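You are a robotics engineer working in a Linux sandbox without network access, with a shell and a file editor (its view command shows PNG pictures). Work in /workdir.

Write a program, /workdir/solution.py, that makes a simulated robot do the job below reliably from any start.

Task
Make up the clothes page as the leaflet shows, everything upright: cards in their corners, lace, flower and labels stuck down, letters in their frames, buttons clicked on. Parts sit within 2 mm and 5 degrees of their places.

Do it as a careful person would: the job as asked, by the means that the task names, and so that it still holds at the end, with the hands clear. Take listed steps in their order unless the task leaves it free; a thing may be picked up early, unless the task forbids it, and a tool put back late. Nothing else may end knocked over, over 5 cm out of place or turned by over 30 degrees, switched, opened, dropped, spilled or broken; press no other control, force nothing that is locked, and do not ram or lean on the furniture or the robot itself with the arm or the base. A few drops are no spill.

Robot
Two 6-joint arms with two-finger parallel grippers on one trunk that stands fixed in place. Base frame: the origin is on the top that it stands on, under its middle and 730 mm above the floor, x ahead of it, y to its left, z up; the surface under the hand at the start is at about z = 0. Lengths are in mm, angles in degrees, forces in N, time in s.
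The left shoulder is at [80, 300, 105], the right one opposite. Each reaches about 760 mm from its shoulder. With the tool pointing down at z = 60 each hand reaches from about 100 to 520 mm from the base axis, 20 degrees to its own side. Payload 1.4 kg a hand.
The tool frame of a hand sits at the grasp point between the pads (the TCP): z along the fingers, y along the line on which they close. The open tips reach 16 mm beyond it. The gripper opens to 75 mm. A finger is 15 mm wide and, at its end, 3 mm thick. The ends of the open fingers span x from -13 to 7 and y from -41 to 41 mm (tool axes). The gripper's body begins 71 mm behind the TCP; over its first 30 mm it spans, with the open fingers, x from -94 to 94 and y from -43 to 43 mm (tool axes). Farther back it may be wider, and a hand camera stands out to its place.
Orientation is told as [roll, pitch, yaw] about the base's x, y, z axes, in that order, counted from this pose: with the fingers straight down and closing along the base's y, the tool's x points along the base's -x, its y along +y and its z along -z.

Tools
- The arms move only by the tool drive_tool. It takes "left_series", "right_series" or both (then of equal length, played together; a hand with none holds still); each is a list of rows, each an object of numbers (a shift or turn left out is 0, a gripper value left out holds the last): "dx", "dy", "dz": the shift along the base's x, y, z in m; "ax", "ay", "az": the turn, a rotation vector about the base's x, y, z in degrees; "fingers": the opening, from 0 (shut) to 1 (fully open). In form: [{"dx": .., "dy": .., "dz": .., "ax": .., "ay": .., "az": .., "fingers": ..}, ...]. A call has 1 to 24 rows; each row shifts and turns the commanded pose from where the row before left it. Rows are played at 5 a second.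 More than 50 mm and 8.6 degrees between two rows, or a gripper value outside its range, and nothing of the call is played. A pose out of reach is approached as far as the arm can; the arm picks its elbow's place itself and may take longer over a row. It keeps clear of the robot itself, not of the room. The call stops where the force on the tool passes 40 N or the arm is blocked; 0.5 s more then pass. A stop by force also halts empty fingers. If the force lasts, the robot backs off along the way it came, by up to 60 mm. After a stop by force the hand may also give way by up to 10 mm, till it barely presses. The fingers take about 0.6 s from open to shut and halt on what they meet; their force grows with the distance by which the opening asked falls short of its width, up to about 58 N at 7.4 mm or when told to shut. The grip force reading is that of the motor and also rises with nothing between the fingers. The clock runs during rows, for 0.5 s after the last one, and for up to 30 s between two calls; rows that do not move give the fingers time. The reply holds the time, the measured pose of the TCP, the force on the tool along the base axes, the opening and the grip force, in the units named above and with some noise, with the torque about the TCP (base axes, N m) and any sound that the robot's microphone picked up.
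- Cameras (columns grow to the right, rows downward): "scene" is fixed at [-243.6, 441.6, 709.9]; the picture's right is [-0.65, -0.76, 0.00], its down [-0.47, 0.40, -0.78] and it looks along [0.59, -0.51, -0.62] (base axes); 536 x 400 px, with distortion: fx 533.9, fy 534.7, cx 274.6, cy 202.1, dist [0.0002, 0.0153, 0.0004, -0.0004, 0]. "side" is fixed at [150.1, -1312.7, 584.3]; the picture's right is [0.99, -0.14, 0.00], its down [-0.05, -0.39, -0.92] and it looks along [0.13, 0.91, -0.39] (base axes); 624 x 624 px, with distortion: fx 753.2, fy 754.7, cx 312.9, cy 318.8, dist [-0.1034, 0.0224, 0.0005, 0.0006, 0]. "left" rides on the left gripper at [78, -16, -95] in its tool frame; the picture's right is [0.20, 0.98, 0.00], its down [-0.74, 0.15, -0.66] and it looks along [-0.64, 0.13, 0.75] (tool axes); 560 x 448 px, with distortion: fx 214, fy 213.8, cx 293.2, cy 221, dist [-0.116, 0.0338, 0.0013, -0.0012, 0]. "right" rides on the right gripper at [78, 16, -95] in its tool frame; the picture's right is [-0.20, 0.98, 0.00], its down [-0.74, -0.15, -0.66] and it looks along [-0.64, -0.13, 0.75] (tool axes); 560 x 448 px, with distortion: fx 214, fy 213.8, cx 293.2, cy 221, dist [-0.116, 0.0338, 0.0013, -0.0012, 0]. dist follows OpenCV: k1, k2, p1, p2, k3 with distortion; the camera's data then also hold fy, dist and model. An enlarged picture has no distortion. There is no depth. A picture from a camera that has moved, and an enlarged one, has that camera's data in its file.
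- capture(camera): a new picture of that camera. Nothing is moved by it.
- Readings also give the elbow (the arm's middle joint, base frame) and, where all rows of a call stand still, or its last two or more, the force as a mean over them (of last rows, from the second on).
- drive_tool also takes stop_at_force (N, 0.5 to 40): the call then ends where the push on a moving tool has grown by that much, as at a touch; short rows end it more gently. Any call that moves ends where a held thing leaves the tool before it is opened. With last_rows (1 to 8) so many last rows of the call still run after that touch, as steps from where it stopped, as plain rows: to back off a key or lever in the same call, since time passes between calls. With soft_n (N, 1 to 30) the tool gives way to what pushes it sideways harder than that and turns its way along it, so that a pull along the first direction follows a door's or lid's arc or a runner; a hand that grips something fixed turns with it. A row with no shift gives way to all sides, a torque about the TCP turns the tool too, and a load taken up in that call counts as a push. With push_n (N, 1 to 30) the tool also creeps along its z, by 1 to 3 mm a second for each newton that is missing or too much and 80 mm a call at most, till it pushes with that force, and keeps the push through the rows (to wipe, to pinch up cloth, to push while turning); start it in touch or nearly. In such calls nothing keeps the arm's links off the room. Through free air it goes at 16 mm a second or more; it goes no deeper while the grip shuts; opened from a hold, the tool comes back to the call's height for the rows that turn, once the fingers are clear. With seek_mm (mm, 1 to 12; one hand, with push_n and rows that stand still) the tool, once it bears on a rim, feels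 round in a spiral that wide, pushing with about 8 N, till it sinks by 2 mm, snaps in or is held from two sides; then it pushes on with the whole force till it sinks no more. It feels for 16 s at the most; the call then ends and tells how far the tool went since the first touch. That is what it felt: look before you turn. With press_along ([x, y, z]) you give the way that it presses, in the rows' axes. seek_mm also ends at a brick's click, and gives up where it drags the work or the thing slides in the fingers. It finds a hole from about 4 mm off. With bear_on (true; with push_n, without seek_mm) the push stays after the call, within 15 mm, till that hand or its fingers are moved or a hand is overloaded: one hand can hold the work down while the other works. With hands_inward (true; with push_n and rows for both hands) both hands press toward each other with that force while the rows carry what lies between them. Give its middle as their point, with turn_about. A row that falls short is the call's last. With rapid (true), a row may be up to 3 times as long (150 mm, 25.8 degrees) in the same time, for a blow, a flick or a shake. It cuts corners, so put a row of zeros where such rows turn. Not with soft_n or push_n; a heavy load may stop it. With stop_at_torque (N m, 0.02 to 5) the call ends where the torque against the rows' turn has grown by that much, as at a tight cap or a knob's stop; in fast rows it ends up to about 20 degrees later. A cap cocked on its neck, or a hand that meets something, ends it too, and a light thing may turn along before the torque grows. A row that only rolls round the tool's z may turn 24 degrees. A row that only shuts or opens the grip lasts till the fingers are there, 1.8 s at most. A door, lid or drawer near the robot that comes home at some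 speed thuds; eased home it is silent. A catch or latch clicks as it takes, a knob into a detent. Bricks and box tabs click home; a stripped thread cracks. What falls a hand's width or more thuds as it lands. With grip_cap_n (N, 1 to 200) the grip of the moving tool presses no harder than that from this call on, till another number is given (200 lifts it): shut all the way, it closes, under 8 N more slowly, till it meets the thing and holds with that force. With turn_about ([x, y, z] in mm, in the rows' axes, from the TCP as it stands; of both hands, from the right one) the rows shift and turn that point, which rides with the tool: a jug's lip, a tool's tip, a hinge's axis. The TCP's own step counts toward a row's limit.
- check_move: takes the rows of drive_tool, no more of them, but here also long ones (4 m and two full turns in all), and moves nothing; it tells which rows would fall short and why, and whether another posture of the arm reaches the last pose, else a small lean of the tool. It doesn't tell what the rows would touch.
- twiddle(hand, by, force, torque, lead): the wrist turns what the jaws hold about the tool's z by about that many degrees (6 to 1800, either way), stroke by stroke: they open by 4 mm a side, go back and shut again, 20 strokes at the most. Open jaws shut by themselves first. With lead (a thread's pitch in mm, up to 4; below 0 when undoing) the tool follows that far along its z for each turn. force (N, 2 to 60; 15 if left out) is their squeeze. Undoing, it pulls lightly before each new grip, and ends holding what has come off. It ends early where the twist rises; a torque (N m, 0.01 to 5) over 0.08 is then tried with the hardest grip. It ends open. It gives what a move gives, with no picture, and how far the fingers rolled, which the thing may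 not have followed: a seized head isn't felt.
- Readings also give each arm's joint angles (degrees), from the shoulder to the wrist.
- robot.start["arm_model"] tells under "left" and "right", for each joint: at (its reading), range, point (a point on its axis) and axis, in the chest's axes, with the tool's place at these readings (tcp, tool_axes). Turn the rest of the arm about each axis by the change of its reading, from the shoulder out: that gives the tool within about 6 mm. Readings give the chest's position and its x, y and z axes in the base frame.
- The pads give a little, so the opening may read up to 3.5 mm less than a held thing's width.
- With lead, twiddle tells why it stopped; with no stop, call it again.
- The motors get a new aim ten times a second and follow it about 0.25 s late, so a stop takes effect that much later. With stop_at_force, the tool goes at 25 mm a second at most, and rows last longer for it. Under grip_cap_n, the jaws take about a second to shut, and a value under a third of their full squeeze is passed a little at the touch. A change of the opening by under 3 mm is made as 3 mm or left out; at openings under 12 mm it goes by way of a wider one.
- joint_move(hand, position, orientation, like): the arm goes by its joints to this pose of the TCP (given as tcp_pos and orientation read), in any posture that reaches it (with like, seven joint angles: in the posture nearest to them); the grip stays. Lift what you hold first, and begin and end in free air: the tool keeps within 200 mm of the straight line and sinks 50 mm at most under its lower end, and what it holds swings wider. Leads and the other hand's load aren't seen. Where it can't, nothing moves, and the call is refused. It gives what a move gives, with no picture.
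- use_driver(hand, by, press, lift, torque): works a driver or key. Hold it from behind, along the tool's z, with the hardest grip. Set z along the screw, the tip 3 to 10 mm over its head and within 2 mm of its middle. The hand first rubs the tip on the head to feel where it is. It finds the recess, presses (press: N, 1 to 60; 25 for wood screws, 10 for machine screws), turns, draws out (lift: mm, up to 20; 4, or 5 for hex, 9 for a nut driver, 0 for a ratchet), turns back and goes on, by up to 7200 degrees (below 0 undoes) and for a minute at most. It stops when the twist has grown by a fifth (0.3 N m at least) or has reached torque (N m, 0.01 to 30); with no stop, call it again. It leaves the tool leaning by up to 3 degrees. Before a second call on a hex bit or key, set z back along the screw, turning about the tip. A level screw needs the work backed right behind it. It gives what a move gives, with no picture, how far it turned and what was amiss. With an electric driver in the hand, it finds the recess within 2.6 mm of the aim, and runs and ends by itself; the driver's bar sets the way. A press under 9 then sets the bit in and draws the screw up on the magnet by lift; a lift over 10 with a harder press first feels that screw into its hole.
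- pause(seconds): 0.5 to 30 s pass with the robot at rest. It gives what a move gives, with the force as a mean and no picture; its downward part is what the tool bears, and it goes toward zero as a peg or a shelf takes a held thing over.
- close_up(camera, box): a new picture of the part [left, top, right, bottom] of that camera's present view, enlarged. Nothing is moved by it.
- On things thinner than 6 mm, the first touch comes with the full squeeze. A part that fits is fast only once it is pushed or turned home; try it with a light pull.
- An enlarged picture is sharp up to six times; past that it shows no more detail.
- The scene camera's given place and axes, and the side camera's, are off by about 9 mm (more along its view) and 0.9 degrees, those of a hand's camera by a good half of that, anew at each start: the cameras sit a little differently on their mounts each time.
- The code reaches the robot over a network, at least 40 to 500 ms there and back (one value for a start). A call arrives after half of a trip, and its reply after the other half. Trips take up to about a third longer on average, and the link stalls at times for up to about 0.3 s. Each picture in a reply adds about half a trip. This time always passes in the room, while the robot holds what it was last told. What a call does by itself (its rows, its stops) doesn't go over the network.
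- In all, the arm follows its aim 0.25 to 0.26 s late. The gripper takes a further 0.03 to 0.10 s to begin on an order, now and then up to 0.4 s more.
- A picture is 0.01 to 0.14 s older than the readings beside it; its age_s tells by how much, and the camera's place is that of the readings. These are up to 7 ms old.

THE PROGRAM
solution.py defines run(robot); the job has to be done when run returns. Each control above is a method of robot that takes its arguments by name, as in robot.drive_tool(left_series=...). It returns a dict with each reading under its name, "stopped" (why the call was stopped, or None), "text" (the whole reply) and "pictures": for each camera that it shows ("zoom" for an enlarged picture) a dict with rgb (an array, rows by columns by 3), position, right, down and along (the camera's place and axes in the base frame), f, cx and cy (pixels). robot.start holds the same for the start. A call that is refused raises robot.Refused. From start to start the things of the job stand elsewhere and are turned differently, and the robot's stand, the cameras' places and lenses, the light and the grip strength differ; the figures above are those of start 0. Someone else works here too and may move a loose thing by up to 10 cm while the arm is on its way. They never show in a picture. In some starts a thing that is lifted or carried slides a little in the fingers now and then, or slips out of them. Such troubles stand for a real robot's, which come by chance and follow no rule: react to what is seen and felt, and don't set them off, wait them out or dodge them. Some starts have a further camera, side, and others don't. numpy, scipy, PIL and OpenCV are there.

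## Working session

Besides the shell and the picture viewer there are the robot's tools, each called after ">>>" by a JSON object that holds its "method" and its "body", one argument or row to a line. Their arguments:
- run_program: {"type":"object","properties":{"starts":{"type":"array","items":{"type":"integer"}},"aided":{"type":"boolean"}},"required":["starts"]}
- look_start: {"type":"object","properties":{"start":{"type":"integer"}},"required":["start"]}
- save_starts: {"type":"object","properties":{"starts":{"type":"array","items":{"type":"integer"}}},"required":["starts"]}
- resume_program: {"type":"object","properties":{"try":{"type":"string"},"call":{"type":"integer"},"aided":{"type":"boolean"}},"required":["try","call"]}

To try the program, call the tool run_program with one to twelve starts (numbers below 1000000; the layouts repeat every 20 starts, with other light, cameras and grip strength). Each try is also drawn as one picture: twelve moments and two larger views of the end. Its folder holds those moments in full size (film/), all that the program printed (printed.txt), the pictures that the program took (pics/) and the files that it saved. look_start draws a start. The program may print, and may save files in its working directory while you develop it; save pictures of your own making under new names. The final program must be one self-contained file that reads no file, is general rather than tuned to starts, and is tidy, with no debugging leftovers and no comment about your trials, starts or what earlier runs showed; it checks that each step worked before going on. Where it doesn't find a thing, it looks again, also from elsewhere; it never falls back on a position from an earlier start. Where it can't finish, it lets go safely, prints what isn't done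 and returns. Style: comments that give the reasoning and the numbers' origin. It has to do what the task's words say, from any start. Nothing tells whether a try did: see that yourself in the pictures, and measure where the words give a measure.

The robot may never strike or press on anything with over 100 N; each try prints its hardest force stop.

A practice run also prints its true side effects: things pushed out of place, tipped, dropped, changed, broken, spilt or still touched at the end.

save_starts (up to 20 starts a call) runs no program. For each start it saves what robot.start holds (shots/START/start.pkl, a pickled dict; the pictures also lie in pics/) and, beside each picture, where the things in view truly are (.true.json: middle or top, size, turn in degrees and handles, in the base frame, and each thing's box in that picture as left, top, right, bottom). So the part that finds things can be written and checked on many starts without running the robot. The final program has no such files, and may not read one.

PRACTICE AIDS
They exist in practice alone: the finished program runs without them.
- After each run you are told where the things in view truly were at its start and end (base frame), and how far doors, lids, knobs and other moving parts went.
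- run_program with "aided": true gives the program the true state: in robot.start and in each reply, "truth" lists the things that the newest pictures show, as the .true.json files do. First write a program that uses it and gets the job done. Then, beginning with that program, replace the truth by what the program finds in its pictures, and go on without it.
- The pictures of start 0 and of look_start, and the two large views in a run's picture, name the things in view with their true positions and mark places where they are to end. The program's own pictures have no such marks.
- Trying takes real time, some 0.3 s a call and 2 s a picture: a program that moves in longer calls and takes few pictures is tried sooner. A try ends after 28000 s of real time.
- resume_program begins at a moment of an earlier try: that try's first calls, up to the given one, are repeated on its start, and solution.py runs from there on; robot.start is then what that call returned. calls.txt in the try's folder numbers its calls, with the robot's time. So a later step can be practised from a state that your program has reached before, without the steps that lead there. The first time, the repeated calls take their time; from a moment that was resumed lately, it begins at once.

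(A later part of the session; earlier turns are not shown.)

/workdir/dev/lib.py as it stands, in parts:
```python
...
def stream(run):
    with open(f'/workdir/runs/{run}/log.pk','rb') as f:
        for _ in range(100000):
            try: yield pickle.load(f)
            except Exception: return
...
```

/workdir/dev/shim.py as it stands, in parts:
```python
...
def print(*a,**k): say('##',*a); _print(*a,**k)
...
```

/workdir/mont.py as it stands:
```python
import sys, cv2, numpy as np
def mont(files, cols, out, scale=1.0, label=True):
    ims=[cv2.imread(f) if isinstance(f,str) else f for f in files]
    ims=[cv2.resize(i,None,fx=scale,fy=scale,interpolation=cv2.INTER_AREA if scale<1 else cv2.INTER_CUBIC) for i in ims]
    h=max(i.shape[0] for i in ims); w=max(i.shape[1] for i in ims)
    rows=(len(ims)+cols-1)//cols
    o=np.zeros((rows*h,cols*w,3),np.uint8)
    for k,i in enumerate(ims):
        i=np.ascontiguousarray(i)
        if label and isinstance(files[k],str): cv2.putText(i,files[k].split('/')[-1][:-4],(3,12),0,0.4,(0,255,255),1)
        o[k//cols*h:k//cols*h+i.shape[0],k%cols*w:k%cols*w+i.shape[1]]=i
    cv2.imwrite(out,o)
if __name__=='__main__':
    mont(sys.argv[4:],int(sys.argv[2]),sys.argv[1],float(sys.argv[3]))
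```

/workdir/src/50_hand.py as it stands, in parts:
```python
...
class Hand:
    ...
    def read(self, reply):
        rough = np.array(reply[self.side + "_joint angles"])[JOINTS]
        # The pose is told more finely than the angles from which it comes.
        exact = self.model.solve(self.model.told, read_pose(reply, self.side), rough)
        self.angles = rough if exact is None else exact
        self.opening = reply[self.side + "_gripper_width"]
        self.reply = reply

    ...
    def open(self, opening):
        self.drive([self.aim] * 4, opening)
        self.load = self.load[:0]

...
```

```bash
cd /workdir && sed -i 's/| awk/| grep -v "text \\[, .stops so far[^,]*,[^,]*\\] None" | awk/' lg && cat > /tmp/h.py <<'E'
exec(open('/workdir/dev/lib.py').read())
import re
for run in ('011_start0','011_start5'):
    T=open(f'runs/{run}/log.txt').read(); A={e['n']:e for e in stream(run) if e['kind']=='aim'}
    ns=[int(n) for n in re.findall(r'(\d+) ##.*fell short',T)]
    for n in ns[:7]+ns[-3:]: print(run,n,A[n]['aim'].round(),A[n]['q']-A[n]['aim'])
    if run[-1]=='5':
        for n in list(range(596,605))+list(range(132,141,2)): 
            if n in A: print(n,A[n]['aim'],A[n]['q']-A[n]['aim'])
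E
timeout 100 python /tmp/h.py; ./lg 011_start0 1488 1591 "watch|press" | cut -c1-140; grep -h -B8 -A6 -m1 "held thing left" runs/011_start*/log.txt | grep -v "text.*None" | cut -c1-150
```

```text
011_start0 308 [-17.  49.  34.  84.  93.  14.] [-0.31  1.11 -1.25 -4.62 -0.35  0.02]
011_start0 309 [ 33.  -1. 106.  71.  91.  93.] [ 1.16 -1.28  2.01  0.7  -4.25  0.87]
011_start0 358 [-17.  49.  34.  84.  93.  14.] [-0.06 -0.08 -1.54 -4.77 -0.66 -0.06]
011_start0 359 [ 33.  -1. 106.  71.  91.  93.] [-0.12 -1.28  4.42 -1.12 -6.23 -0.4 ]
011_start0 408 [-17.  49.  34.  84.  93.  14.] [-0.27 -0.55  0.08 -4.51 -0.87 -0.14]
011_start0 409 [ 33.  -1. 106.  71.  91.  93.] [ 0.21 -0.56  2.65 -0.62 -4.59  0.02]
011_start0 451 [ 34.  46.  35.  78. 102.  30.] [-0.1   3.25 -5.86  1.48 -0.27  0.03]
011_start0 1502 [-2. 43. 58. 57. 97. 18.] [ 0.91 -3.71  7.23 -6.94  3.77  1.17]
011_start0 1863 [-37. -14. 128.  61.  80. 107.] [-0.68  4.01 -1.53  0.63  1.73 -0.63]
011_start0 1935 [10. 37. 59. 81. 91. 70.] [-0.17 -2.29  4.91 -3.69 -0.47 -0.07]
011_start5 457 [ 49.  42.  39.  83. 103.  26.] [-0.23  1.62 -4.19  2.3  -0.27 -0.23]
011_start5 1223 [ 22.  -4. 119.  66.  81. -95.] [ 0.37  1.41  0.69 -1.2   0.11  0.84]
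011_start5 1546 [ 19.   0. 113.  74.  90.  14.] [ 0.41  0.03  0.74 -0.63 -0.27  0.03]
011_start5 1558 [-46. -16. 111.  72.  91.  -7.] [ 1.2   4.15 -7.87  5.5   0.07  3.83]
011_start5 1595 [-46. -16. 111.  72.  91.  -7.] [  0.08   6.65 -11.38   5.    -0.72   6.46]
011_start5 1655 [  9. -12. 125.  74.  90.  95.] [ 5.11  1.2  -0.09 -4.21 -7.07  4.31]
011_start5 1661 [  8. -11. 123.  75.  88.  94.] [-0.   -0.48  0.72 -1.13 -1.45 -0.13]
011_start5 1818 [ 10. -31. 137.  77. 101. -78.] [ 0.59 -0.44  1.4   0.31  0.01  0.33]
011_start5 1833 [-15.  11. 108.  69.  89. -12.] [-12.61 -23.05  -0.26  18.81 -16.34 -52.25]
011_start5 1909 [ 16.   4. 112.  61.  88.  -4.] [ -5.97  14.2  -39.15  26.44  -0.86 -15.68]
596 [-6.13 45.94 53.23 77.95 88.59 -0.82] [ 0.13 -0.49  0.75 -0.19  0.5   0.62]
597 [-6.38 45.75 59.08 73.25 88.05 -1.04] [ 0.51 -0.49 -0.22 -0.06  0.72  0.47]
599 [-6.39 47.7  59.35 70.94 87.75 -2.32] [ 0.51 -0.81 -0.36  0.13  0.95  0.54]
600 [-6.44 47.97 59.2  70.94 87.57 -2.41] [ 0.54 -1.07 -0.27  0.37  1.03  0.42]
601 [-6.48 48.23 59.08 70.79 87.45 -2.38] [ 0.56 -1.2  -0.37  0.59  1.35  0.57]
602 [-6.51 48.41 59.1  70.6  87.21 -2.45] [ 0.44 -1.24 -0.67  0.66  1.38  0.39]
603 [-6.45 48.51 59.28 70.49 87.1  -2.38] [ 0.42 -1.45 -0.64  1.06  1.61  0.46]
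604 [-6.41 48.68 59.34 70.2  86.91 -2.39] [ 0.34 -1.48 -0.97  1.58  1.69  0.43]
132 [ 50.82  48.77  45.37  78.23  85.45 -45.22] [-0.24  0.08 -0.61  0.32 -0.39 -0.47]
134 [ 50.36  47.88  53.45  71.34  84.25 -46.3 ] [ 0.29 -0.3  -0.87  0.46  0.42  0.4 ]
136 [ 50.19  47.33  56.21  68.75  84.16 -46.2 ] [ 0.24  0.15 -0.75  0.43  0.35  0.17]
138 [ 50.25  47.12  56.01  68.86  84.17 -46.06] [ 0.15  0.4  -1.42  0.78  0.01  0.25]
140 [ 50.31  46.87  56.42  68.59  84.38 -46.01] [ 0.19  0.27 -1.51  0.88  0.17  0.42]
1490 id letter S [230.6 220.3 -13] 8 -> [243.3 224 -13 -18.8 -117.4 117.5] True dots 0
1490 MOVE letter S right tilt 30 -30 idx 0 2 60 1 slack 6.0 6.0 [135.2 -77.7 5.7]
1493 track [-1.4 -1.2 0.1 -0.1 0 -2.7]
1501 ## letter S: the right hand does not get to its place
1502 ## letter S: the right arm fell short of its goal
1505 id letter S [241.9 222.9 -12.9] 8 -> [241.5 222.8 -13 -22.1 -115.4 115.5] True dots 0
1505 MOVE letter S right tilt 30 -30 idx 0 2 60 1 slack 6.0 6.0 [135.2 -77.7 5.7]
1508 track [-5 -4.4 -0.1 0 0 0.9]
1516 ## letter S: the right hand does not get to its place
1519 id letter S [236.5 218.3 -13.1] 8 -> [241.9 222.4 -13 -22.2 -115.4 115.5] True dots 0
1519 MOVE letter S right tilt 30 -30 idx 0 2 60 1 slack 6.0 6.0 [135.2 -77.7 5.7]
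1522 track [-7.2 -5.9 -0.1 0 0 0.6]
1526 text [, 'stops so far: 1, the hardest at 40 N', 'stopped in row 1 (right hand): the force on the tool passed its limit at 40 N (the rea
1528 ## letter S: the right arm was stopped: stopped in row 1 (right hand): the force on the tool passed its limit at 40 N (the readings are
1531 id letter S [234.8 216.5 -13.1] 8 -> [240.7 223 -13 -23.2 -114.8 114.8] True dots 0
1531 MOVE letter S right tilt 0 0 idx 0 5 18 0 slack 6.0 6.0 [-131.5 -106.7 5]
1534 track [-2.2 -1.7 0 0.1 0 -0.5]
1542 ## letter S: the right hand does not get to its place
1545 id letter S [238.5 221.3 -13] 8 -> [238.7 224.1 -13 -22.9 -115 115.1] True dots 0
1545 MOVE letter S right tilt 30 -30 idx 0 2 60 1 slack 6.0 6.0 [135.2 -77.7 5.7]
1548 track [3.3 -1.5 0.1 0 0 1]
1555 shut 17.5 27.5
1556 track [-0.3 -1.9 0.1 -2.9 0.8 0.1]
1560 lower 7.1 F [0.02, -0.17, -0.08] at [133.5 -78.2 -0.2]
1565 id letter S [134.3 -77.5 2] 8 -> [129.5 -80 2 0 0 -61.8] True dots 0
1565 MOVE letter S right tilt 0 0 idx 0 1 0 1 slack 6.0 6.0 final
1570 shut 17.1 26.2
1583 lower 8.7 F [-1.02, 0.21, 3.54] at [75.2 79.6 4.4]
1591 id letter S [75 79.8 6.4] 8 -> [74.8 79.8 6 0 0 -0.3] True dots 10
1591 PLACED letter S [-0.2 -0.2 0 0 0 -0.3] t 2985.7
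 838     track [ 0.8 -0.9  0.  -0.   0.   0.8]
 842    shut 17.1 31.6
 845    text ["right joints allow a turn about the tool's z of: [210.0, -40.0]", 'stopped in row 12 (right hand): the held thing left the tool; the co
 847 ## letter O: the right arm was stopped: stopped in row 12 (right hand): the held thing left the tool; the commanded pose is now the measured one
 850   id letter O [150.7 -69.4   6. ] 8 -> None True dots 0
 852   id letter O [152.7 -42.4   0. ] 8 -> None True dots 0
```

```bash
cd /workdir; ls; wc -l src/*
```

```text
__pycache__
build.sh
dev
lg
mont.py
pics
runs
shots
show
solution.py
src
start0
v
   17 src/00_head.py
   74 src/10_geometry.py
   42 src/15_kit.py
  130 src/17_parts.py
  177 src/20_view.py
   36 src/22_grid.py
  147 src/25_fit.py
  153 src/30_model.py
   97 src/40_room.py
  180 src/42_find.py
   35 src/45_fingers.py
  212 src/50_hand.py
  144 src/60_plan.py
  174 src/65_move.py
  165 src/70_job.py
 1783 total
```

```bash
cd /workdir; cat src/00_head.py src/10_geometry.py src/15_kit.py src/17_parts.py
```

```text
"""Makes up the clothes page."""
import collections
import copy
import functools
import itertools

import cv2
import numpy as np
from numpy.lib.stride_tricks import sliding_window_view
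from numpy.linalg import norm
from scipy.ndimage import gaussian_filter1d, maximum_filter1d
from scipy.spatial import cKDTree
from scipy.spatial.transform import Rotation

cv2.setNumThreads(1)
DEGREE = np.pi / 180
UP = np.array([0.0, 0, 1])


# ---------------------------------------------------------------------------------------------
# Rigid motions
# ---------------------------------------------------------------------------------------------

def unit(vectors):
    return vectors / np.maximum(norm(vectors, axis=-1, keepdims=True), 1e-9)


def rot(*vector):
    """Rotation matrix of a rotation vector in degrees."""
    return cv2.Rodrigues(np.radians(np.array(vector, float).ravel()))[0]


def turn_of(matrix):
    """Rotation vector, in degrees, of a rotation matrix or pose."""
    return np.degrees(Rotation.from_matrix(matrix[..., :3, :3]).as_rotvec())


def pose(place=(0, 0, 0), axes=None):
    out = np.eye(4)
    out[:3, 3] = place
    if axes is not None:
        out[:3, :3] = axes
    return out


def inverse(frame):
    return pose(-frame[:3, 3] @ frame[:3, :3], frame[:3, :3].T)


def apply(frame, points):
    return np.asarray(points, float) @ frame[:3, :3].T + frame[:3, 3]


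def moved(frame, step):
    """The frame shifted by step[:3] and turned about its own origin by step[3:] (outer axes)."""
    axes = rot(step[3:]) @ frame[:3, :3] if len(step) > 3 else frame[:3, :3]
    return pose(frame[:3, 3] + np.asarray(step[:3]), axes)


def raised(frame, height):
    return moved(frame, (0, 0, height))


def gap(frame, goal):
    """The step for which moved(frame, step) is the goal."""
    return np.r_[goal[:3, 3] - frame[:3, 3], turn_of(goal[:3, :3] @ frame[:3, :3].T)]


def cross_matrix(v):
    return np.array([[0, -v[2], v[1]], [v[2], 0, -v[0]], [-v[1], v[0], 0.0]])


def firmness(doubts, axes=np.eye(3)):
    """Inverse covariance of a pose that is unsure by so much along and about these axes."""
    both = np.kron(np.eye(2), axes)
    return both @ np.diag(np.array(doubts, float) ** -2) @ both.T


def robust_fit(residuals, start, stiffness, scale, rounds=6, first=None):
    """Gauss-Newton fit of a pose. Residuals beyond `scale` fade out (Cauchy weights), and
    `stiffness`, an inverse covariance, ties the pose to `start`."""
    step = np.zeros(6) if first is None else gap(start, first)
    for _ in range(rounds):
        now = residuals(moved(start, step))
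        slopes = np.array([residuals(moved(start, step + d)) - now for d in 0.01 * np.eye(6)]) / 0.01
        weighted = slopes / (scale ** 2 + now ** 2)
        change = np.linalg.solve(weighted @ slopes.T + stiffness, -weighted @ now - stiffness @ step)
        step += change
        if np.abs(change).max() < 0.01:
            break
    return moved(start, step)


# ---------------------------------------------------------------------------------------------
# The kit. Page frame: origin on the page's middle, X to the reader's right, Y away, Z up.
# Places are those that the leaflet draws; sizes and heights are those of the kit's pieces.
# ---------------------------------------------------------------------------------------------

TABLE, MAT, STAND = -22, -4, 3
MAT_AREA = (-390, -135), (390, 177)
PAGE_AREA = (-101, -101), (101, 101)
STOPS = [((-48, 102), (48, 113)), ((-48, -113), (48, -102)),
         ((102, -48), (113, 48)), ((-113, -48), (-102, 48))]
STOP_HEIGHT, RIM_HEIGHT, STUD_HEIGHT = 5, 2.5, 4
SLOTS = {"outfit": (-57, 26), "floral": (29, 26), "style": (-57, -54), "brands": (29, -54)}
FRAMES = [(x, 80) for x in range(-75, 76, 25)]
STUDS = [(86, y) for y in (46, 6, -34, -74)]
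SIGNS = np.array([(1, 1), (-1, 1), (-1, -1), (1, -1)])


def bar(middle, half):
    return np.subtract(middle, half), np.add(middle, half)


# The legs of the photo corners, and the walls of the letter frames.
RIMS = ([bar(slot + sign * offset, half) for slot in SLOTS.values() for sign in SIGNS
         for offset, half in (((40, 25), (1.3, 7)), ((34.5, 30.5), (7, 1.3)))]
        + [bar(frame + sign * np.array(offset), half) for frame in FRAMES for sign in (1, -1)
           for offset, half in (((11, 0), (1.3, 12)), ((0, 11), (12, 1.3)))])

# The page's polka dots: 23 rows, every other one shifted by half a step.
DOT_PITCH = 8.989
DOTS = np.array([(x, 99.16 - DOT_PITCH * row, 0) for row in range(23)
                 for x in np.arange(-92.39 - DOT_PITCH / 2 * (row % 2), 99, DOT_PITCH)])
DOT_TREE = cKDTree(DOTS)

# The mat's 25 mm grid, which is printed a little unevenly, as bars between its crossings:
# middle, way along, way across.
GRID_X = np.arange(-375, 376, 25) + np.resize([0.13, 0.25, 0.37, -0.23, -0.11, 0.01], 31)
GRID_Y = np.arange(-129, 172, 25) - np.array([-3, 20, 6, 28, 9, 32, 16, 0, 23, 41, 26, 6, 25]) / 100
GRID = np.array([((x, y + 12.5, MAT), (0, 1, 0), (1, 0, 0)) for x in GRID_X for y in GRID_Y[:-1]]
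                + [((x + 12.5, y, MAT), (1, 0, 0), (0, 1, 0)) for x in GRID_X[:-1] for y in GRID_Y])
GRID = GRID[abs(GRID[:, 0]).max(axis=1) > 115]

# Outlines of the letters, in tenths of a millimetre, each with the light side to its right.
LETTERS = {
    "C": "20,-54 -1,-56 -20,-51 -36,-41 -46,-25 -50,-2 -47,22 -36,41 -20,51 -1,55 24,52 40,43 50,25 31,19 "
         "25,29 19,34 9,37 0,37 -15,32 -24,20 -27,5 -26,-12 -21,-26 -13,-34 -1,-38 14,-37 24,-31 33,-18 "
         "52,-25 48,-34 39,-44 29,-51",
    "L": "42,-53 -37,-53 -37,53 -14,53 -14,-36 42,-36",
    "T": "11,-53 -11,-53 -11,36 -45,36 -45,53 45,53 45,36 11,36",
    "H": "-45,-53 -45,53 -23,53 -23,11 23,11 23,53 45,53 45,-53 23,-53 23,-8 -23,-8 -23,-53",
    "E": "45,-53 -41,-53 -41,53 42,53 42,36 -18,36 -18,9 38,9 38,-8 -18,-8 -18,-36 45,-36",
    "S": "25,-52 4,-55 -20,-53 -34,-47 -44,-35 -47,-25 -25,-22 -22,-30 -18,-34 -6,-38 14,-37 21,-33 24,-27 "
         "24,-20 19,-14 10,-10 -24,-2 -32,3 -38,9 -42,19 -41,34 -36,43 -27,50 -6,55 17,53 32,48 41,37 43,28 "
         "22,25 15,35 3,39 -13,37 -20,29 -19,21 -14,16 29,4 37,-1 43,-8 46,-19 44,-36 37,-45"}
PEARL_RADIUS, PEARL_HEIGHT = 1.75, 6.3     # the bead in the flower's heart, over the flower's middle
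OUTLINE, RIDGE, PRINT = range(3)


def circle(count):
    turns = np.arange(count) * 2 * np.pi / count
    return np.c_[np.cos(turns), np.sin(turns)]


def letter_marks(letter):
    """A letter's edges. An edge is a point, the way along the edge and the way across it."""
    if letter == "O":
        # Two ovals, a hair fuller at the shoulders than at the foot.
        ring = circle(48) @ (1, 1j)
        loops = [ring * (5.51 - 0.05 * ring ** 2 + (0.006 - 0.014j) * ring ** 3 - 0.1 * ring ** 4).real,
                 (ring * (3.49 - 0.33 * ring ** 2 - (0.003 + 0.011j) * ring ** 3 - 0.05 * ring ** 4).real)[::-1]]
    else:
        loops = [np.array([pair.split(",") for pair in LETTERS[letter].split()], float) @ (0.1, 0.1j)]
    marks = []
    for loop in loops:
        corners = np.c_[loop.real, loop.imag, np.full(len(loop), SHAPES["tile"].size[2] / 2)]
        for a, b in zip(np.roll(corners, 1, axis=0), corners):
            count, along = int(norm(b - a) / 1.1) + 1, unit(b - a)
            marks += [(a + (b - a) * (n + 0.5) / count, along, np.cross(along, UP)) for n in range(count)]
    return np.array(marks)


class Shape:
    """An upright box or cylinder with rounded edges, kept as points along those edges."""

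    def __init__(self, size, rounding=0.0, is_round=False):
        self.size, self.rounding, self.is_round = np.array(size, float), rounding, is_round
        plan = circle(40) if is_round else SIGNS
        self.corners = np.array([(*xy, z) for xy in plan[::1 + is_round] for z in (1, -1)]) * self.size / 2
        top = np.c_[plan, np.ones(len(plan))] * (self.size / 2 - rounding)
        bottom = top * (1, 1, -1)
        walls = unit(np.cross(top - np.roll(top, 1, axis=0), UP))
        samples = []
        for k, wall in enumerate(walls):
            for a, b, other in ((top[k - 1], top[k], UP), (bottom[k - 1], bottom[k], -UP),
                                (top[k - 1], bottom[k - 1], walls[k - 1])):
                count = int(norm(b - a) / self.size.max() * 20) + 1
                samples += [(a + (b - a) * (n + 0.5) / count, unit(b - a), wall, other) for n in range(count)]
        self.points, self.along, self.face, self.other_face = np.array(samples).transpose(1, 0, 2)

    def edges(self, eye):
        """The edges that show from `eye`, and whether each is outline or a ridge within it."""
        sight = unit(eye - self.points)
        facing = np.array([(sight * face).sum(axis=1) for face in (self.face, self.other_face)])
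        between = self.face + self.other_face
        outline = facing.prod(axis=0) < 0
        shown = outline | ((facing.min(axis=0) > 0.2) & (norm(between, axis=1) < 1.5))
        out = unit(np.cross(self.along, sight))
        out *= np.where((out * between).sum(axis=1) < 0, -1, 1)[:, None]
        points = self.points + self.rounding * np.where(outline[:, None], out, unit(between))
        return np.stack([points, self.along, out], axis=1)[shown], np.where(outline, OUTLINE, RIDGE)[shown]


SHAPES = {"card": Shape((76, 57, 5)), "lace": Shape((74, 20, 4)), "flower": Shape((26, 26, 16), 3, True),
          "label": Shape((40, 13, 6), 0.5), "tile": Shape((18, 18, 12), 0.8), "button": Shape((16, 16, 10), 0.8, True)}


class Part:
    def __init__(self, name, kind, place, colour, base=None):
        self.name, self.kind, self.shape, self.base = name, kind, SHAPES[kind], base
        self.size = self.shape.size
        self.place = raised(pose(place), self.size[2] / 2)
        self.tint, self.shade = np.array(colour[:2]), colour[2]
        self.is_flat = kind in ("card", "lace", "label")
        self.marks = letter_marks(name[-1]) if kind == "tile" else np.zeros((0, 3, 3))
        self.tumbles = kind in ("tile", "button")
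        self.pose = None
        self.stand = None
        self.top_known = not self.tumbles
        self.fast = kind in ("card", "tile")      # the others have to be stuck or clicked on first
        self.done = False
        self.failed_grasps = []

    def unlettered(self):
        twin = copy.copy(self)
        twin.marks = self.marks[:0]
        return twin

    def corners(self, frame=None):
        return apply(self.pose if frame is None else frame, self.shape.corners)

    def edges(self, eye):
        """The shape's edges and the print's, in the part's frame; the latter point to the light side."""
        edges, roles = self.shape.edges(eye)
        sight = unit(eye - UP * self.size[2] / 2)
        marks = self.marks
        if self.kind == "flower":
            across = unit(np.cross(sight, (0.6, 0.8, 0)))
            ring = circle(24) @ np.array([across, np.cross(sight, across)])
            marks = np.stack([UP * PEARL_HEIGHT + PEARL_RADIUS * ring, np.cross(ring, sight), -ring], axis=1)
        if sight[2] < 0.2:
            return edges, roles
        return np.concatenate([edges, marks]), np.r_[roles, np.full(len(marks), PRINT)]


def kit():
    """The parts in the leaflet's order. A colour is log red/green, log blue/green and log
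    brightness, all against the page's white."""
    colours = {"outfit": (0.25, 0.09, -0.63), "floral": (0.23, -0.04, -0.31),
               "style": (0.05, 0.03, -0.2), "brands": (0.1, -0.16, -0.37)}
    parts = [Part(name + " card", "card", (*slot, 0), colours[name]) for name, slot in SLOTS.items()]
    _, floral, _, brands = parts
    x, y = SLOTS["floral"]
    lace = Part("lace", "lace", (x, y, 5), (0.07, 0.03, -0.22), floral)
    parts += [lace, Part("flower", "flower", (x - 18, y, 9), (0.21, -0.135, -0.9), lace)]
    x, y = SLOTS["brands"]
    parts += [Part(name + " label", "label", (x - 8, y + up, 5), colour, brands) for name, up, colour in (
        ("grey", 17, (-0.02, 0.05, -0.46)), ("red", 0, (0.73, 0.1, -0.67)), ("black", -17, (0, 0, -1.0)))]
    tints = (0.82, 0.1), (0.42, -0.45), (0.15, -0.7), (-0.33, -0.33), (-0.62, 0.01), (-0.34, 0.36), (0.22, 0.42)
    parts += [Part("letter " + letter, "tile", (*frame, 0), (*tint, -0.8))
              for letter, frame, tint in zip("CLOTHES", FRAMES, tints)]
    return parts + [Part(f"button {n}", "button", (*stud, 0), (0.14, -0.36, -0.55)) for n, stud in enumerate(STUDS, 1)]
```

```bash
cd /workdir; cat src/20_view.py src/22_grid.py src/25_fit.py
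```

```text
# ---------------------------------------------------------------------------------------------
# Pictures
# ---------------------------------------------------------------------------------------------

BLACK = 5          # added to pixel values, so that grain in the dark does not pass for colour
FEWEST_DOTS, FEWEST_BARS = 8, 10


def read_pose(reply, side):
    turn = Rotation.from_euler("xyz", reply[side + "_orientation"], degrees=True)
    return pose(reply[side + "_tcp_pos"], turn.as_matrix() @ np.diag([-1.0, 1, -1]))


def camera_pose(picture):
    axes = np.c_[picture["right"], picture["down"], picture["along"]]
    return pose(picture["position"], rot(turn_of(axes)))


def blur(image, sigma):
    return cv2.GaussianBlur(image, (0, 0), sigma)


def disc(radius):
    return cv2.getStructuringElement(cv2.MORPH_ELLIPSE, (2 * int(round(radius)) + 1,) * 2)


def sheet(low, high, pitch, height=0.0):
    """A level grid of points, indexed [y, x]."""
    x, y = np.meshgrid(*(np.arange(a, b + pitch / 2, pitch) for a, b in zip(low, high)))
    return np.dstack([x, y, np.full(x.shape, height)])


class View:
    """A picture with its lens and its camera's pose in the page frame."""

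    def __init__(self, picture, camera):
        self.rgb = np.ascontiguousarray(picture["rgb"])
        self.size = np.array(self.rgb.shape[1::-1])
        self.focal = np.array([picture["f"], picture.get("fy", picture["f"])], float)
        # The robot counts from the first pixel's corner, OpenCV from its middle.
        self.centre = np.array([picture["cx"], picture["cy"]]) - 0.5
        self.distortion = np.array(picture.get("dist", np.zeros(5)), float)
        self.camera = camera
        self.clear = np.ones(self.rgb.shape[:2], np.uint8)
        self.white = np.ones(3, np.float32)
        self.relief = None
        self.dots = 0

    def project(self, points, camera=None):
        camera = self.camera if camera is None else camera
        local = (np.asarray(points, float) - camera[:3, 3]) @ camera[:3, :3]
        flat = np.clip(local[..., :2] / np.maximum(local[..., 2:], 1), -8, 8)
        if self.distortion.any():
            k1, k2, p1, p2, k3 = self.distortion
            x, y = flat[..., 0], flat[..., 1]
            r2 = x * x + y * y
            gain = 1 + r2 * (k1 + r2 * (k2 + r2 * k3))
            flat = np.stack([x * gain + 2 * p1 * x * y + p2 * (r2 + 2 * x * x),
                             y * gain + p1 * (r2 + 2 * y * y) + 2 * p2 * x * y], -1)
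        return np.clip(flat * self.focal + self.centre, -9999, 9999)

    def rays(self, pixels):
        """Directions in the page frame in which these pixels look."""
        flat = (np.asarray(pixels, float).reshape(-1, 1, 2) - self.centre) / self.focal
        flat = cv2.undistortPointsIter(flat, np.eye(3), self.distortion, None, None, (3, 40, 1e-9))
        return np.c_[flat[:, 0], np.ones(len(flat))] @ self.camera[:3, :3].T

    def on_level(self, pixels, height):
        rays = self.rays(pixels)
        return self.camera[:3, 3] + rays * (height - self.camera[2, 3]) / np.minimum(rays[:, 2:], -0.01)

    @staticmethod
    def at(image, pixels):
        grid = np.float32(pixels).reshape(-1, pixels.shape[-2], 2)
        values = cv2.remap(image, grid, None, cv2.INTER_LINEAR)
        return values.reshape(pixels.shape[:-1] + image.shape[2:])

    def colours(self, pixels):
        """Log colours against the page's white, in which a shadow only adds a constant; and
        whether each pixel shows the room rather than the gripper."""
        values = np.log((self.at(self.rgb, pixels).astype(np.float32) + BLACK) / self.white)
        return values, self.at(self.clear, pixels) > 0

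    def sample(self, points):
        return self.colours(self.project(points))

    def reaches(self, points):
        """Whether the camera sees these points past the low things that stand before them."""
        path = points + np.array([2.5, 4, 7, 11, 16, 22])[:, None, None] * unit(self.camera[:3, 3] - points)
        return (under(self.relief, path) < path[..., 2] + 0.3).all(axis=0)

    def facing(self, frame):
        """Cosine of the angle between a frame's z and the way to the camera."""
        return unit(apply(inverse(frame), self.camera[:3, 3]))[2]


# ---------------------------------------------------------------------------------------------
# The page's polka dots tell where a camera is
# ---------------------------------------------------------------------------------------------

def find_dots(view, reach):
    """Pixels of all that looks like a dot within `reach` of the page's supposed middle."""
    pitch = 0.4
    grid = sheet((-reach, -reach), (reach, reach), pitch)
    colours, seen = view.sample(grid)
    # Pink ink takes away green and blue, by about a fifth; anything darker is an edge.
    ink = 0.6 * colours[..., 1] + 0.4 * colours[..., 2]
    score = blur(ink, 1.5 / pitch) - blur(ink, 0.7 / pitch)
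    smooth, around = blur(ink, 0.5 / pitch), disc(3 / pitch)
    good = ((cv2.dilate(smooth, around) - cv2.erode(smooth, around) < 0.36)
            & (cv2.erode(np.uint8(seen), around, borderValue=0) > 0)
            & (score > 0.025) & (score == cv2.dilate(score, around)))
    y, x = np.nonzero(good)
    points = grid[y, x]
    for axis, (dy, dx) in enumerate(((0, 1), (1, 0))):
        before, here, after = score[y - dy, x - dx], score[y, x], score[y + dy, x + dx]
        points[:, axis] += pitch * (before - after) / (2 * (before - 2 * here + after) - 1e-9)
    return view.project(points[view.reaches(points)])


def fit_dots(view, pixels, stiffness):
    """Corrects a camera pose that is within 4 mm or so; gives the number of dots that agree."""
    if len(pixels) < FEWEST_DOTS:
        return 0
    guess = view.camera
    seen = view.on_level(pixels, 0)
    offsets = DOTS[DOT_TREE.query(seen)[1]] - seen
    votes = (norm(offsets[:, None] - offsets, axis=2) < 0.7).sum(axis=1)
    view.camera = moved(guess, offsets[votes.argmax()])
    for limit in (1.5, 0.7):
        distance, nearest = DOT_TREE.query(view.on_level(pixels, 0))
        dots, spots = DOTS[nearest[distance < limit]], pixels[distance < limit]
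        view.camera = robust_fit(lambda camera: (view.project(dots, camera) - spots).ravel(),
                                 guess, stiffness, 0.3, rounds=10)
    agreeing = int((DOT_TREE.query(view.on_level(pixels, 0))[0] < 0.25).sum())
    if agreeing < FEWEST_DOTS:
        view.camera = guess
        return 0
    return agreeing


def find_page(view):
    """Finds the camera's pose from a guess that may be off by 10 degrees and 150 mm."""
    pixels = find_dots(view, 240)
    if len(pixels) < 60:
        return False
    # The steps between neighbouring dots fix the camera's turn and height.
    steps = DOT_PITCH * np.array([(1, 0), (-1, 0), (0.5, 1), (-0.5, 1), (0.5, -1), (-0.5, -1)])
    for limit in (3, 2, 1):
        seen = view.on_level(pixels, 0)[:, :2]
        pairs = cKDTree(seen).query_pairs(1.4 * DOT_PITCH, output_type="ndarray")
        miss = norm((seen[pairs[:, 1]] - seen[pairs[:, 0]])[:, None] - steps, axis=2)
        close = miss.min(axis=1, initial=9) < limit
        if close.sum() < 60:
            return False
        pairs, wanted = pairs[close], steps[miss.argmin(axis=1)[close]]

        def residuals(camera):
            view.camera = camera
            spots = view.on_level(pixels, 0)[:, :2]
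            return (spots[pairs[:, 1]] - spots[pairs[:, 0]] - wanted).ravel()
        view.camera = robust_fit(residuals, view.camera, 1e-3 * np.eye(6), 0.3)

    # The dark corners and frames tell which dot is which.
    drawing = np.zeros((211, 211), np.float32)
    for low, high in RIMS:
        cv2.rectangle(drawing, np.int32(np.round(low) + 105), np.int32(np.round(high) + 105), -1, -1)
    colours, seen = view.sample(sheet((-270, -210), (270, 210), 1, RIM_HEIGHT / 2))
    edges = np.clip(blur(colours[..., 1], 1.2) - blur(colours[..., 1], 4), -0.4, 0.4)
    edges *= cv2.erode(np.uint8(seen), disc(7))
    match = cv2.matchTemplate(edges, blur(drawing, 1.2) - blur(drawing, 4), cv2.TM_CCORR)
    x, y = cv2.minMaxLoc(match)[3]
    view.camera = moved(view.camera, (165 - x, 105 - y, 0))
    lattice = pixels[np.unique(pairs)]
    return fit_dots(view, lattice, 1e-3 * np.eye(6)) > 0.7 * len(lattice)


def fit_grid(view, stiffness):
    """Corrects a camera pose by the faint grid on the mat; gives the number of its bars that agree."""
    guess = view.camera
    near = (norm(GRID[:, 0] - guess[:3, 3], axis=1) < 2.2 * guess[2, 3]) & view.sample(GRID[:, 0])[1]
    middles, along, across = GRID[near].transpose(1, 0, 2)
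    agreeing = np.zeros(0, bool)
    for reach, scale in ((9, 1.0), (1.5, 0.15))[:2 * near.any()]:
        offsets = np.arange(-reach - 3, reach + 3.1, 0.25)
        colours, seen = view.sample(middles[:, None] + offsets[:, None] * across[:, None]
                                    + np.arange(-10, 10.1, 0.5)[:, None, None, None] * along[:, None])
        bare = (seen & (likeness(gaussian_filter1d(colours, 3, axis=0), MAT_TINT) > 0.02)).all(axis=0)
        light = colours.mean(axis=(0, 3))
        dip = gaussian_filter1d(light, 4.5) - gaussian_filter1d(light, 1.5)
        dip *= maximum_filter1d(~bare, 17) == 0
        rows, index = np.arange(len(dip)), 12 + dip[:, 12:-12].argmax(axis=1)
        before, peak, after = (dip[rows, index + k] for k in (-1, 0, 1))
        good = (peak > 0.004) & (peak >= np.maximum(before, after)) & (np.minimum(before, after) > 0)
        found = offsets[index] + 0.125 * (before - after) / np.minimum(before - 2 * peak + after, -1e-9)
        if good.sum() < FEWEST_BARS:
            break
        sights = apply(inverse(view.camera), (middles + found[:, None] * across)[good])

        def residuals(camera):
            rays = sights @ camera[:3, :3].T
            spots = camera[:3, 3] + rays * (MAT - camera[2, 3]) / rays[:, 2:]
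            return ((spots - middles[good]) * across[good]).sum(axis=1)
        shift = [-np.median(found[good & (way != 0)]) if (good & (way != 0)).any() else 0 for way in across.T]
        view.camera = robust_fit(residuals, guess, stiffness, scale, rounds=10, first=moved(view.camera, shift))
        agreeing = (abs(residuals(view.camera)) < 0.35) & (reach < 2)
        view.debug = middles[good], across[good], residuals(view.camera), peak[good], sights
    if agreeing.sum() < max(FEWEST_BARS, 0.6 * len(agreeing)):
        view.camera = guess
        return 0
    return int(agreeing.sum())


# ---------------------------------------------------------------------------------------------
# Fitting a part's shape to a picture
# ---------------------------------------------------------------------------------------------

def tint_of(colours):
    """Red and blue against green: the part of a colour that shade leaves alone."""
    return colours[..., [0, 2]] - colours[..., 1:2]


def tint_gap(colours, tint):
    """Distance from a tint, which gloss and deep shade may thin down to two thirds."""
    tints = tint_of(colours)
    strength = np.clip(tints @ tint / max(tint @ tint, 1e-6), 0.65, 1.25)
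    return norm(tints - strength[..., None] * tint, axis=-1)


def likeness(colours, tint):
    return np.exp(-0.5 * (tint_gap(colours, tint) / (0.025 + 0.08 * norm(tint))) ** 2)


def contrasts(colours):
    """Channels in which to look for edges; tint counts double, since shadows have none."""
    return np.concatenate([colours.mean(axis=-1, keepdims=True), 2 * tint_of(colours)], axis=-1)


def search_shape(view, part, frames, reach):
    """Slides each of these poses, which share a line of sight, up to `reach` across that line.
    Gives (score, slid pose) for all, best first: edges must meet edges that run the same way."""
    eye = view.camera[:3, 3]
    sight = frames[0][:3, 3] - eye
    across = unit(np.cross(view.camera[:3, 1], sight))
    screen = pose(eye, np.c_[across, np.cross(unit(sight), across), unit(sight)])
    distance, pitch = norm(sight), min(1.0, part.size.max() / 30)
    slide = int(reach / pitch)
    half = slide + int(0.7 * norm(part.size) / pitch) + 4
    colours, seen = view.sample(apply(screen, sheet([-half * pitch] * 2, [half * pitch] * 2, pitch, distance)))
    seen = cv2.erode(np.uint8(seen), disc(1)) > 0
    down, right = np.gradient(blur(contrasts(colours), 1.0), axis=(0, 1))
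    ways = np.arange(12) * np.pi / 12
    steep = np.array([norm(right * np.cos(way) + down * np.sin(way), axis=2) for way in ways], np.float32)
    steep = np.maximum(steep - 1.5 * np.roll(steep, 6, axis=0), 0)
    window = (2 * slide + 1,) * 2
    edginess = sliding_window_view(np.where(seen, steep / (steep + 0.04), 0.2), window, axis=(1, 2))
    smooth = blur(colours, 1.0)
    own = 1 - likeness(smooth, MAT_TINT) if part.is_flat else likeness(smooth, part.tint)
    own = sliding_window_view(np.float32(np.where(seen, own, 0.3)), window)

    results = []
    for frame in frames:
        edges, roles = part.edges(apply(inverse(frame), eye))
        points, along, out = edges.transpose(1, 0, 2)
        local = apply(inverse(screen) @ frame, [points, points + along, points - 1.3 * out, points + 1.3 * out])
        on, ahead, inside, outside = local[..., :2] / local[..., 2:] * distance / pitch + half - slide + 0.5
        way = np.int32(np.round(np.arctan2(*(ahead - on).T[::-1]) * 12 / np.pi) + 6) % 12
        on, inside, outside = np.int32(np.clip([on, inside, outside], 0, 2 * (half - slide)))[..., ::-1]
        score = edginess[way, *on.T].mean(axis=0)
        if not (part.is_flat and len(part.marks)):
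            score = (score + (own[*inside[roles == OUTLINE].T] - own[*outside[roles == OUTLINE].T]).mean(axis=0)) / 2
        _, best, _, shift = cv2.minMaxLoc(score)
        scale = pitch * norm(frame[:3, 3] - eye) / distance
        results.append((best, moved(frame, screen[:3, :2] @ np.subtract(shift, slide) * scale)))
    return sorted(results, key=lambda result: -result[0])


def measure_edges(view, frame, edges, signed, reach):
    """How far across each of these edges the picture has one, how clear that is (0 for none),
    and whether the place can be seen at all. Signed edges must go from dark to light."""
    points, along, out = edges.transpose(1, 0, 2)
    offsets = np.arange(-reach - 0.6, reach + 0.61, 0.1)
    lines = points[:, None] + offsets[:, None] * out[:, None]
    colours, seen = view.sample(apply(frame, [lines + shift * along[:, None] for shift in (-0.3, 0, 0.3)]))
    slopes = gaussian_filter1d(contrasts(colours.mean(axis=0)), 1.8, axis=1, order=1)
    # A blurred edge lies where the brightness itself is steepest, not its logarithm.
    light = gaussian_filter1d(np.exp(colours.mean(axis=(0, 3))), 1.8, axis=1)
    steep = norm(slopes, axis=2) * light / light.mean(axis=1, keepdims=True)
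    steep *= (slopes[..., 0] > 0) | ~np.reshape(signed, (-1, 1))
    index = 6 + (steep * np.exp(-0.5 * (offsets / reach) ** 2))[:, 6:-6].argmax(axis=1)
    rows = np.arange(len(points))
    for _ in range(2):
        index += steep[rows[:, None], index[:, None] + (-1, 0, 1)].argmax(axis=1) - 1
    before, peak, after = (steep[rows, index + k] for k in (-1, 0, 1))
    found = offsets[index] + 0.05 * (before - after) / np.minimum(before - 2 * peak + after, -1e-9)
    shown = seen[1, rows, index] & view.reaches(apply(frame, points))
    good = shown & (peak >= np.maximum(before, after)) & (peak > 0.008)
    return np.where(good, found, 0), good * peak / (peak + 0.01), shown


def fit_shape(view, part, frame, stiffness, anchor=None):
    """Draws a pose that is within a millimetre or so onto the picture's edges. Gives it with
    the share of its edges that the picture has. `stiffness` ties it to `anchor`."""
    anchor = frame if anchor is None else anchor
    for reach in (1.5, 0.9, 0.6):
        edges, roles = part.edges(apply(inverse(frame), view.camera[:3, 3]))
        # A rounded ridge has no sharp place, and neither has the outline of petals.
        used = roles == PRINT if part.kind == "flower" else (roles != RIDGE) | (part.shape.rounding == 0)
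        if not used.any():
            return frame, 0.0
        found, clarity, shown = measure_edges(view, frame, edges[used], roles[used] == PRINT, reach)
        good = clarity > 0
        if good.sum() < 8:
            return frame, 0.0
        points, along, out = edges[used][good].transpose(1, 0, 2)
        targets = apply(frame, points + found[good, None] * out)
        normals = unit(np.cross(targets - view.camera[:3, 3], along @ frame[:3, :3].T))

        def residuals(trial):
            return ((apply(trial, points) - targets) * normals).sum(axis=1) * clarity[good]
        # Neighbouring points err alike: together they are worth about a dozen.
        frame = robust_fit(residuals, anchor, stiffness * good.sum() / 12, reach / 4, rounds=8, first=frame)
    return frame, (np.abs(residuals(frame)) < 0.3 * clarity[good]).sum() / max(shown.sum(), 0.4 * len(shown))


def learn_print(view, part):
    """Notes the clearest edges of a flat part's print; they tell it from whatever lies behind."""
    pitch, inside = 0.15, part.size[:2] / 2 - 1.2
    grid = sheet(-inside, inside, pitch, part.size[2] / 2)
    colours, seen = view.sample(apply(part.pose, grid))
    light = blur(np.exp(colours.mean(axis=2)), 0.25 / pitch)
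    slopes = np.dstack([*np.gradient(light, pitch)[::-1], np.zeros_like(light)])
    steep = norm(slopes, axis=2) * cv2.erode(np.uint8(seen), disc(0.5 / pitch), borderValue=0)
    peaks = (steep == cv2.dilate(steep, disc(np.sqrt(inside.prod()) / 20 / pitch))) & (steep > 0.15 * light)
    across = unit(slopes[peaks])
    marks = np.stack([grid[peaks], np.cross(across, UP), across], axis=1)
    part.marks = marks[np.argsort(-steep[peaks])[:200]]


def read_letter(view, part, frame):
    """Of the eight ways in which a tile fills this outline, the one whose letter the picture
    shows; None if it shows none."""
    points, _, across = part.marks[..., :2].transpose(1, 0, 2)
    # What a slightly wrong pose or a blurred, fatter stroke would do to the edges.
    allowed = np.c_[across, across * points[:, :1], across * points[:, 1:], np.ones(len(points))]
    best, least = None, 0.2
    for flip, turn in itertools.product((0, 180), (0, 90, 180, 270)):
        trial = frame @ pose(axes=rot(flip, 0, 0) @ rot(0, 0, turn))
        if view.facing(trial) > 0.2:
            found, clarity, shown = measure_edges(view, trial, part.marks, True, 1.2)
            good = clarity > 0.6
            if good.mean() > 0.6:
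                found -= allowed @ np.linalg.lstsq(np.vstack([allowed[good], np.diag([0, 0, 20, 20, 20, 20, 1])]),
                                                   np.r_[found[good], np.zeros(7)], rcond=None)[0]
                misfit = np.sqrt(np.mean(np.where(good, np.minimum(abs(found), 0.4), 0.4)[shown] ** 2))
                if misfit < least:
                    best, least = trial, misfit
    return best
```

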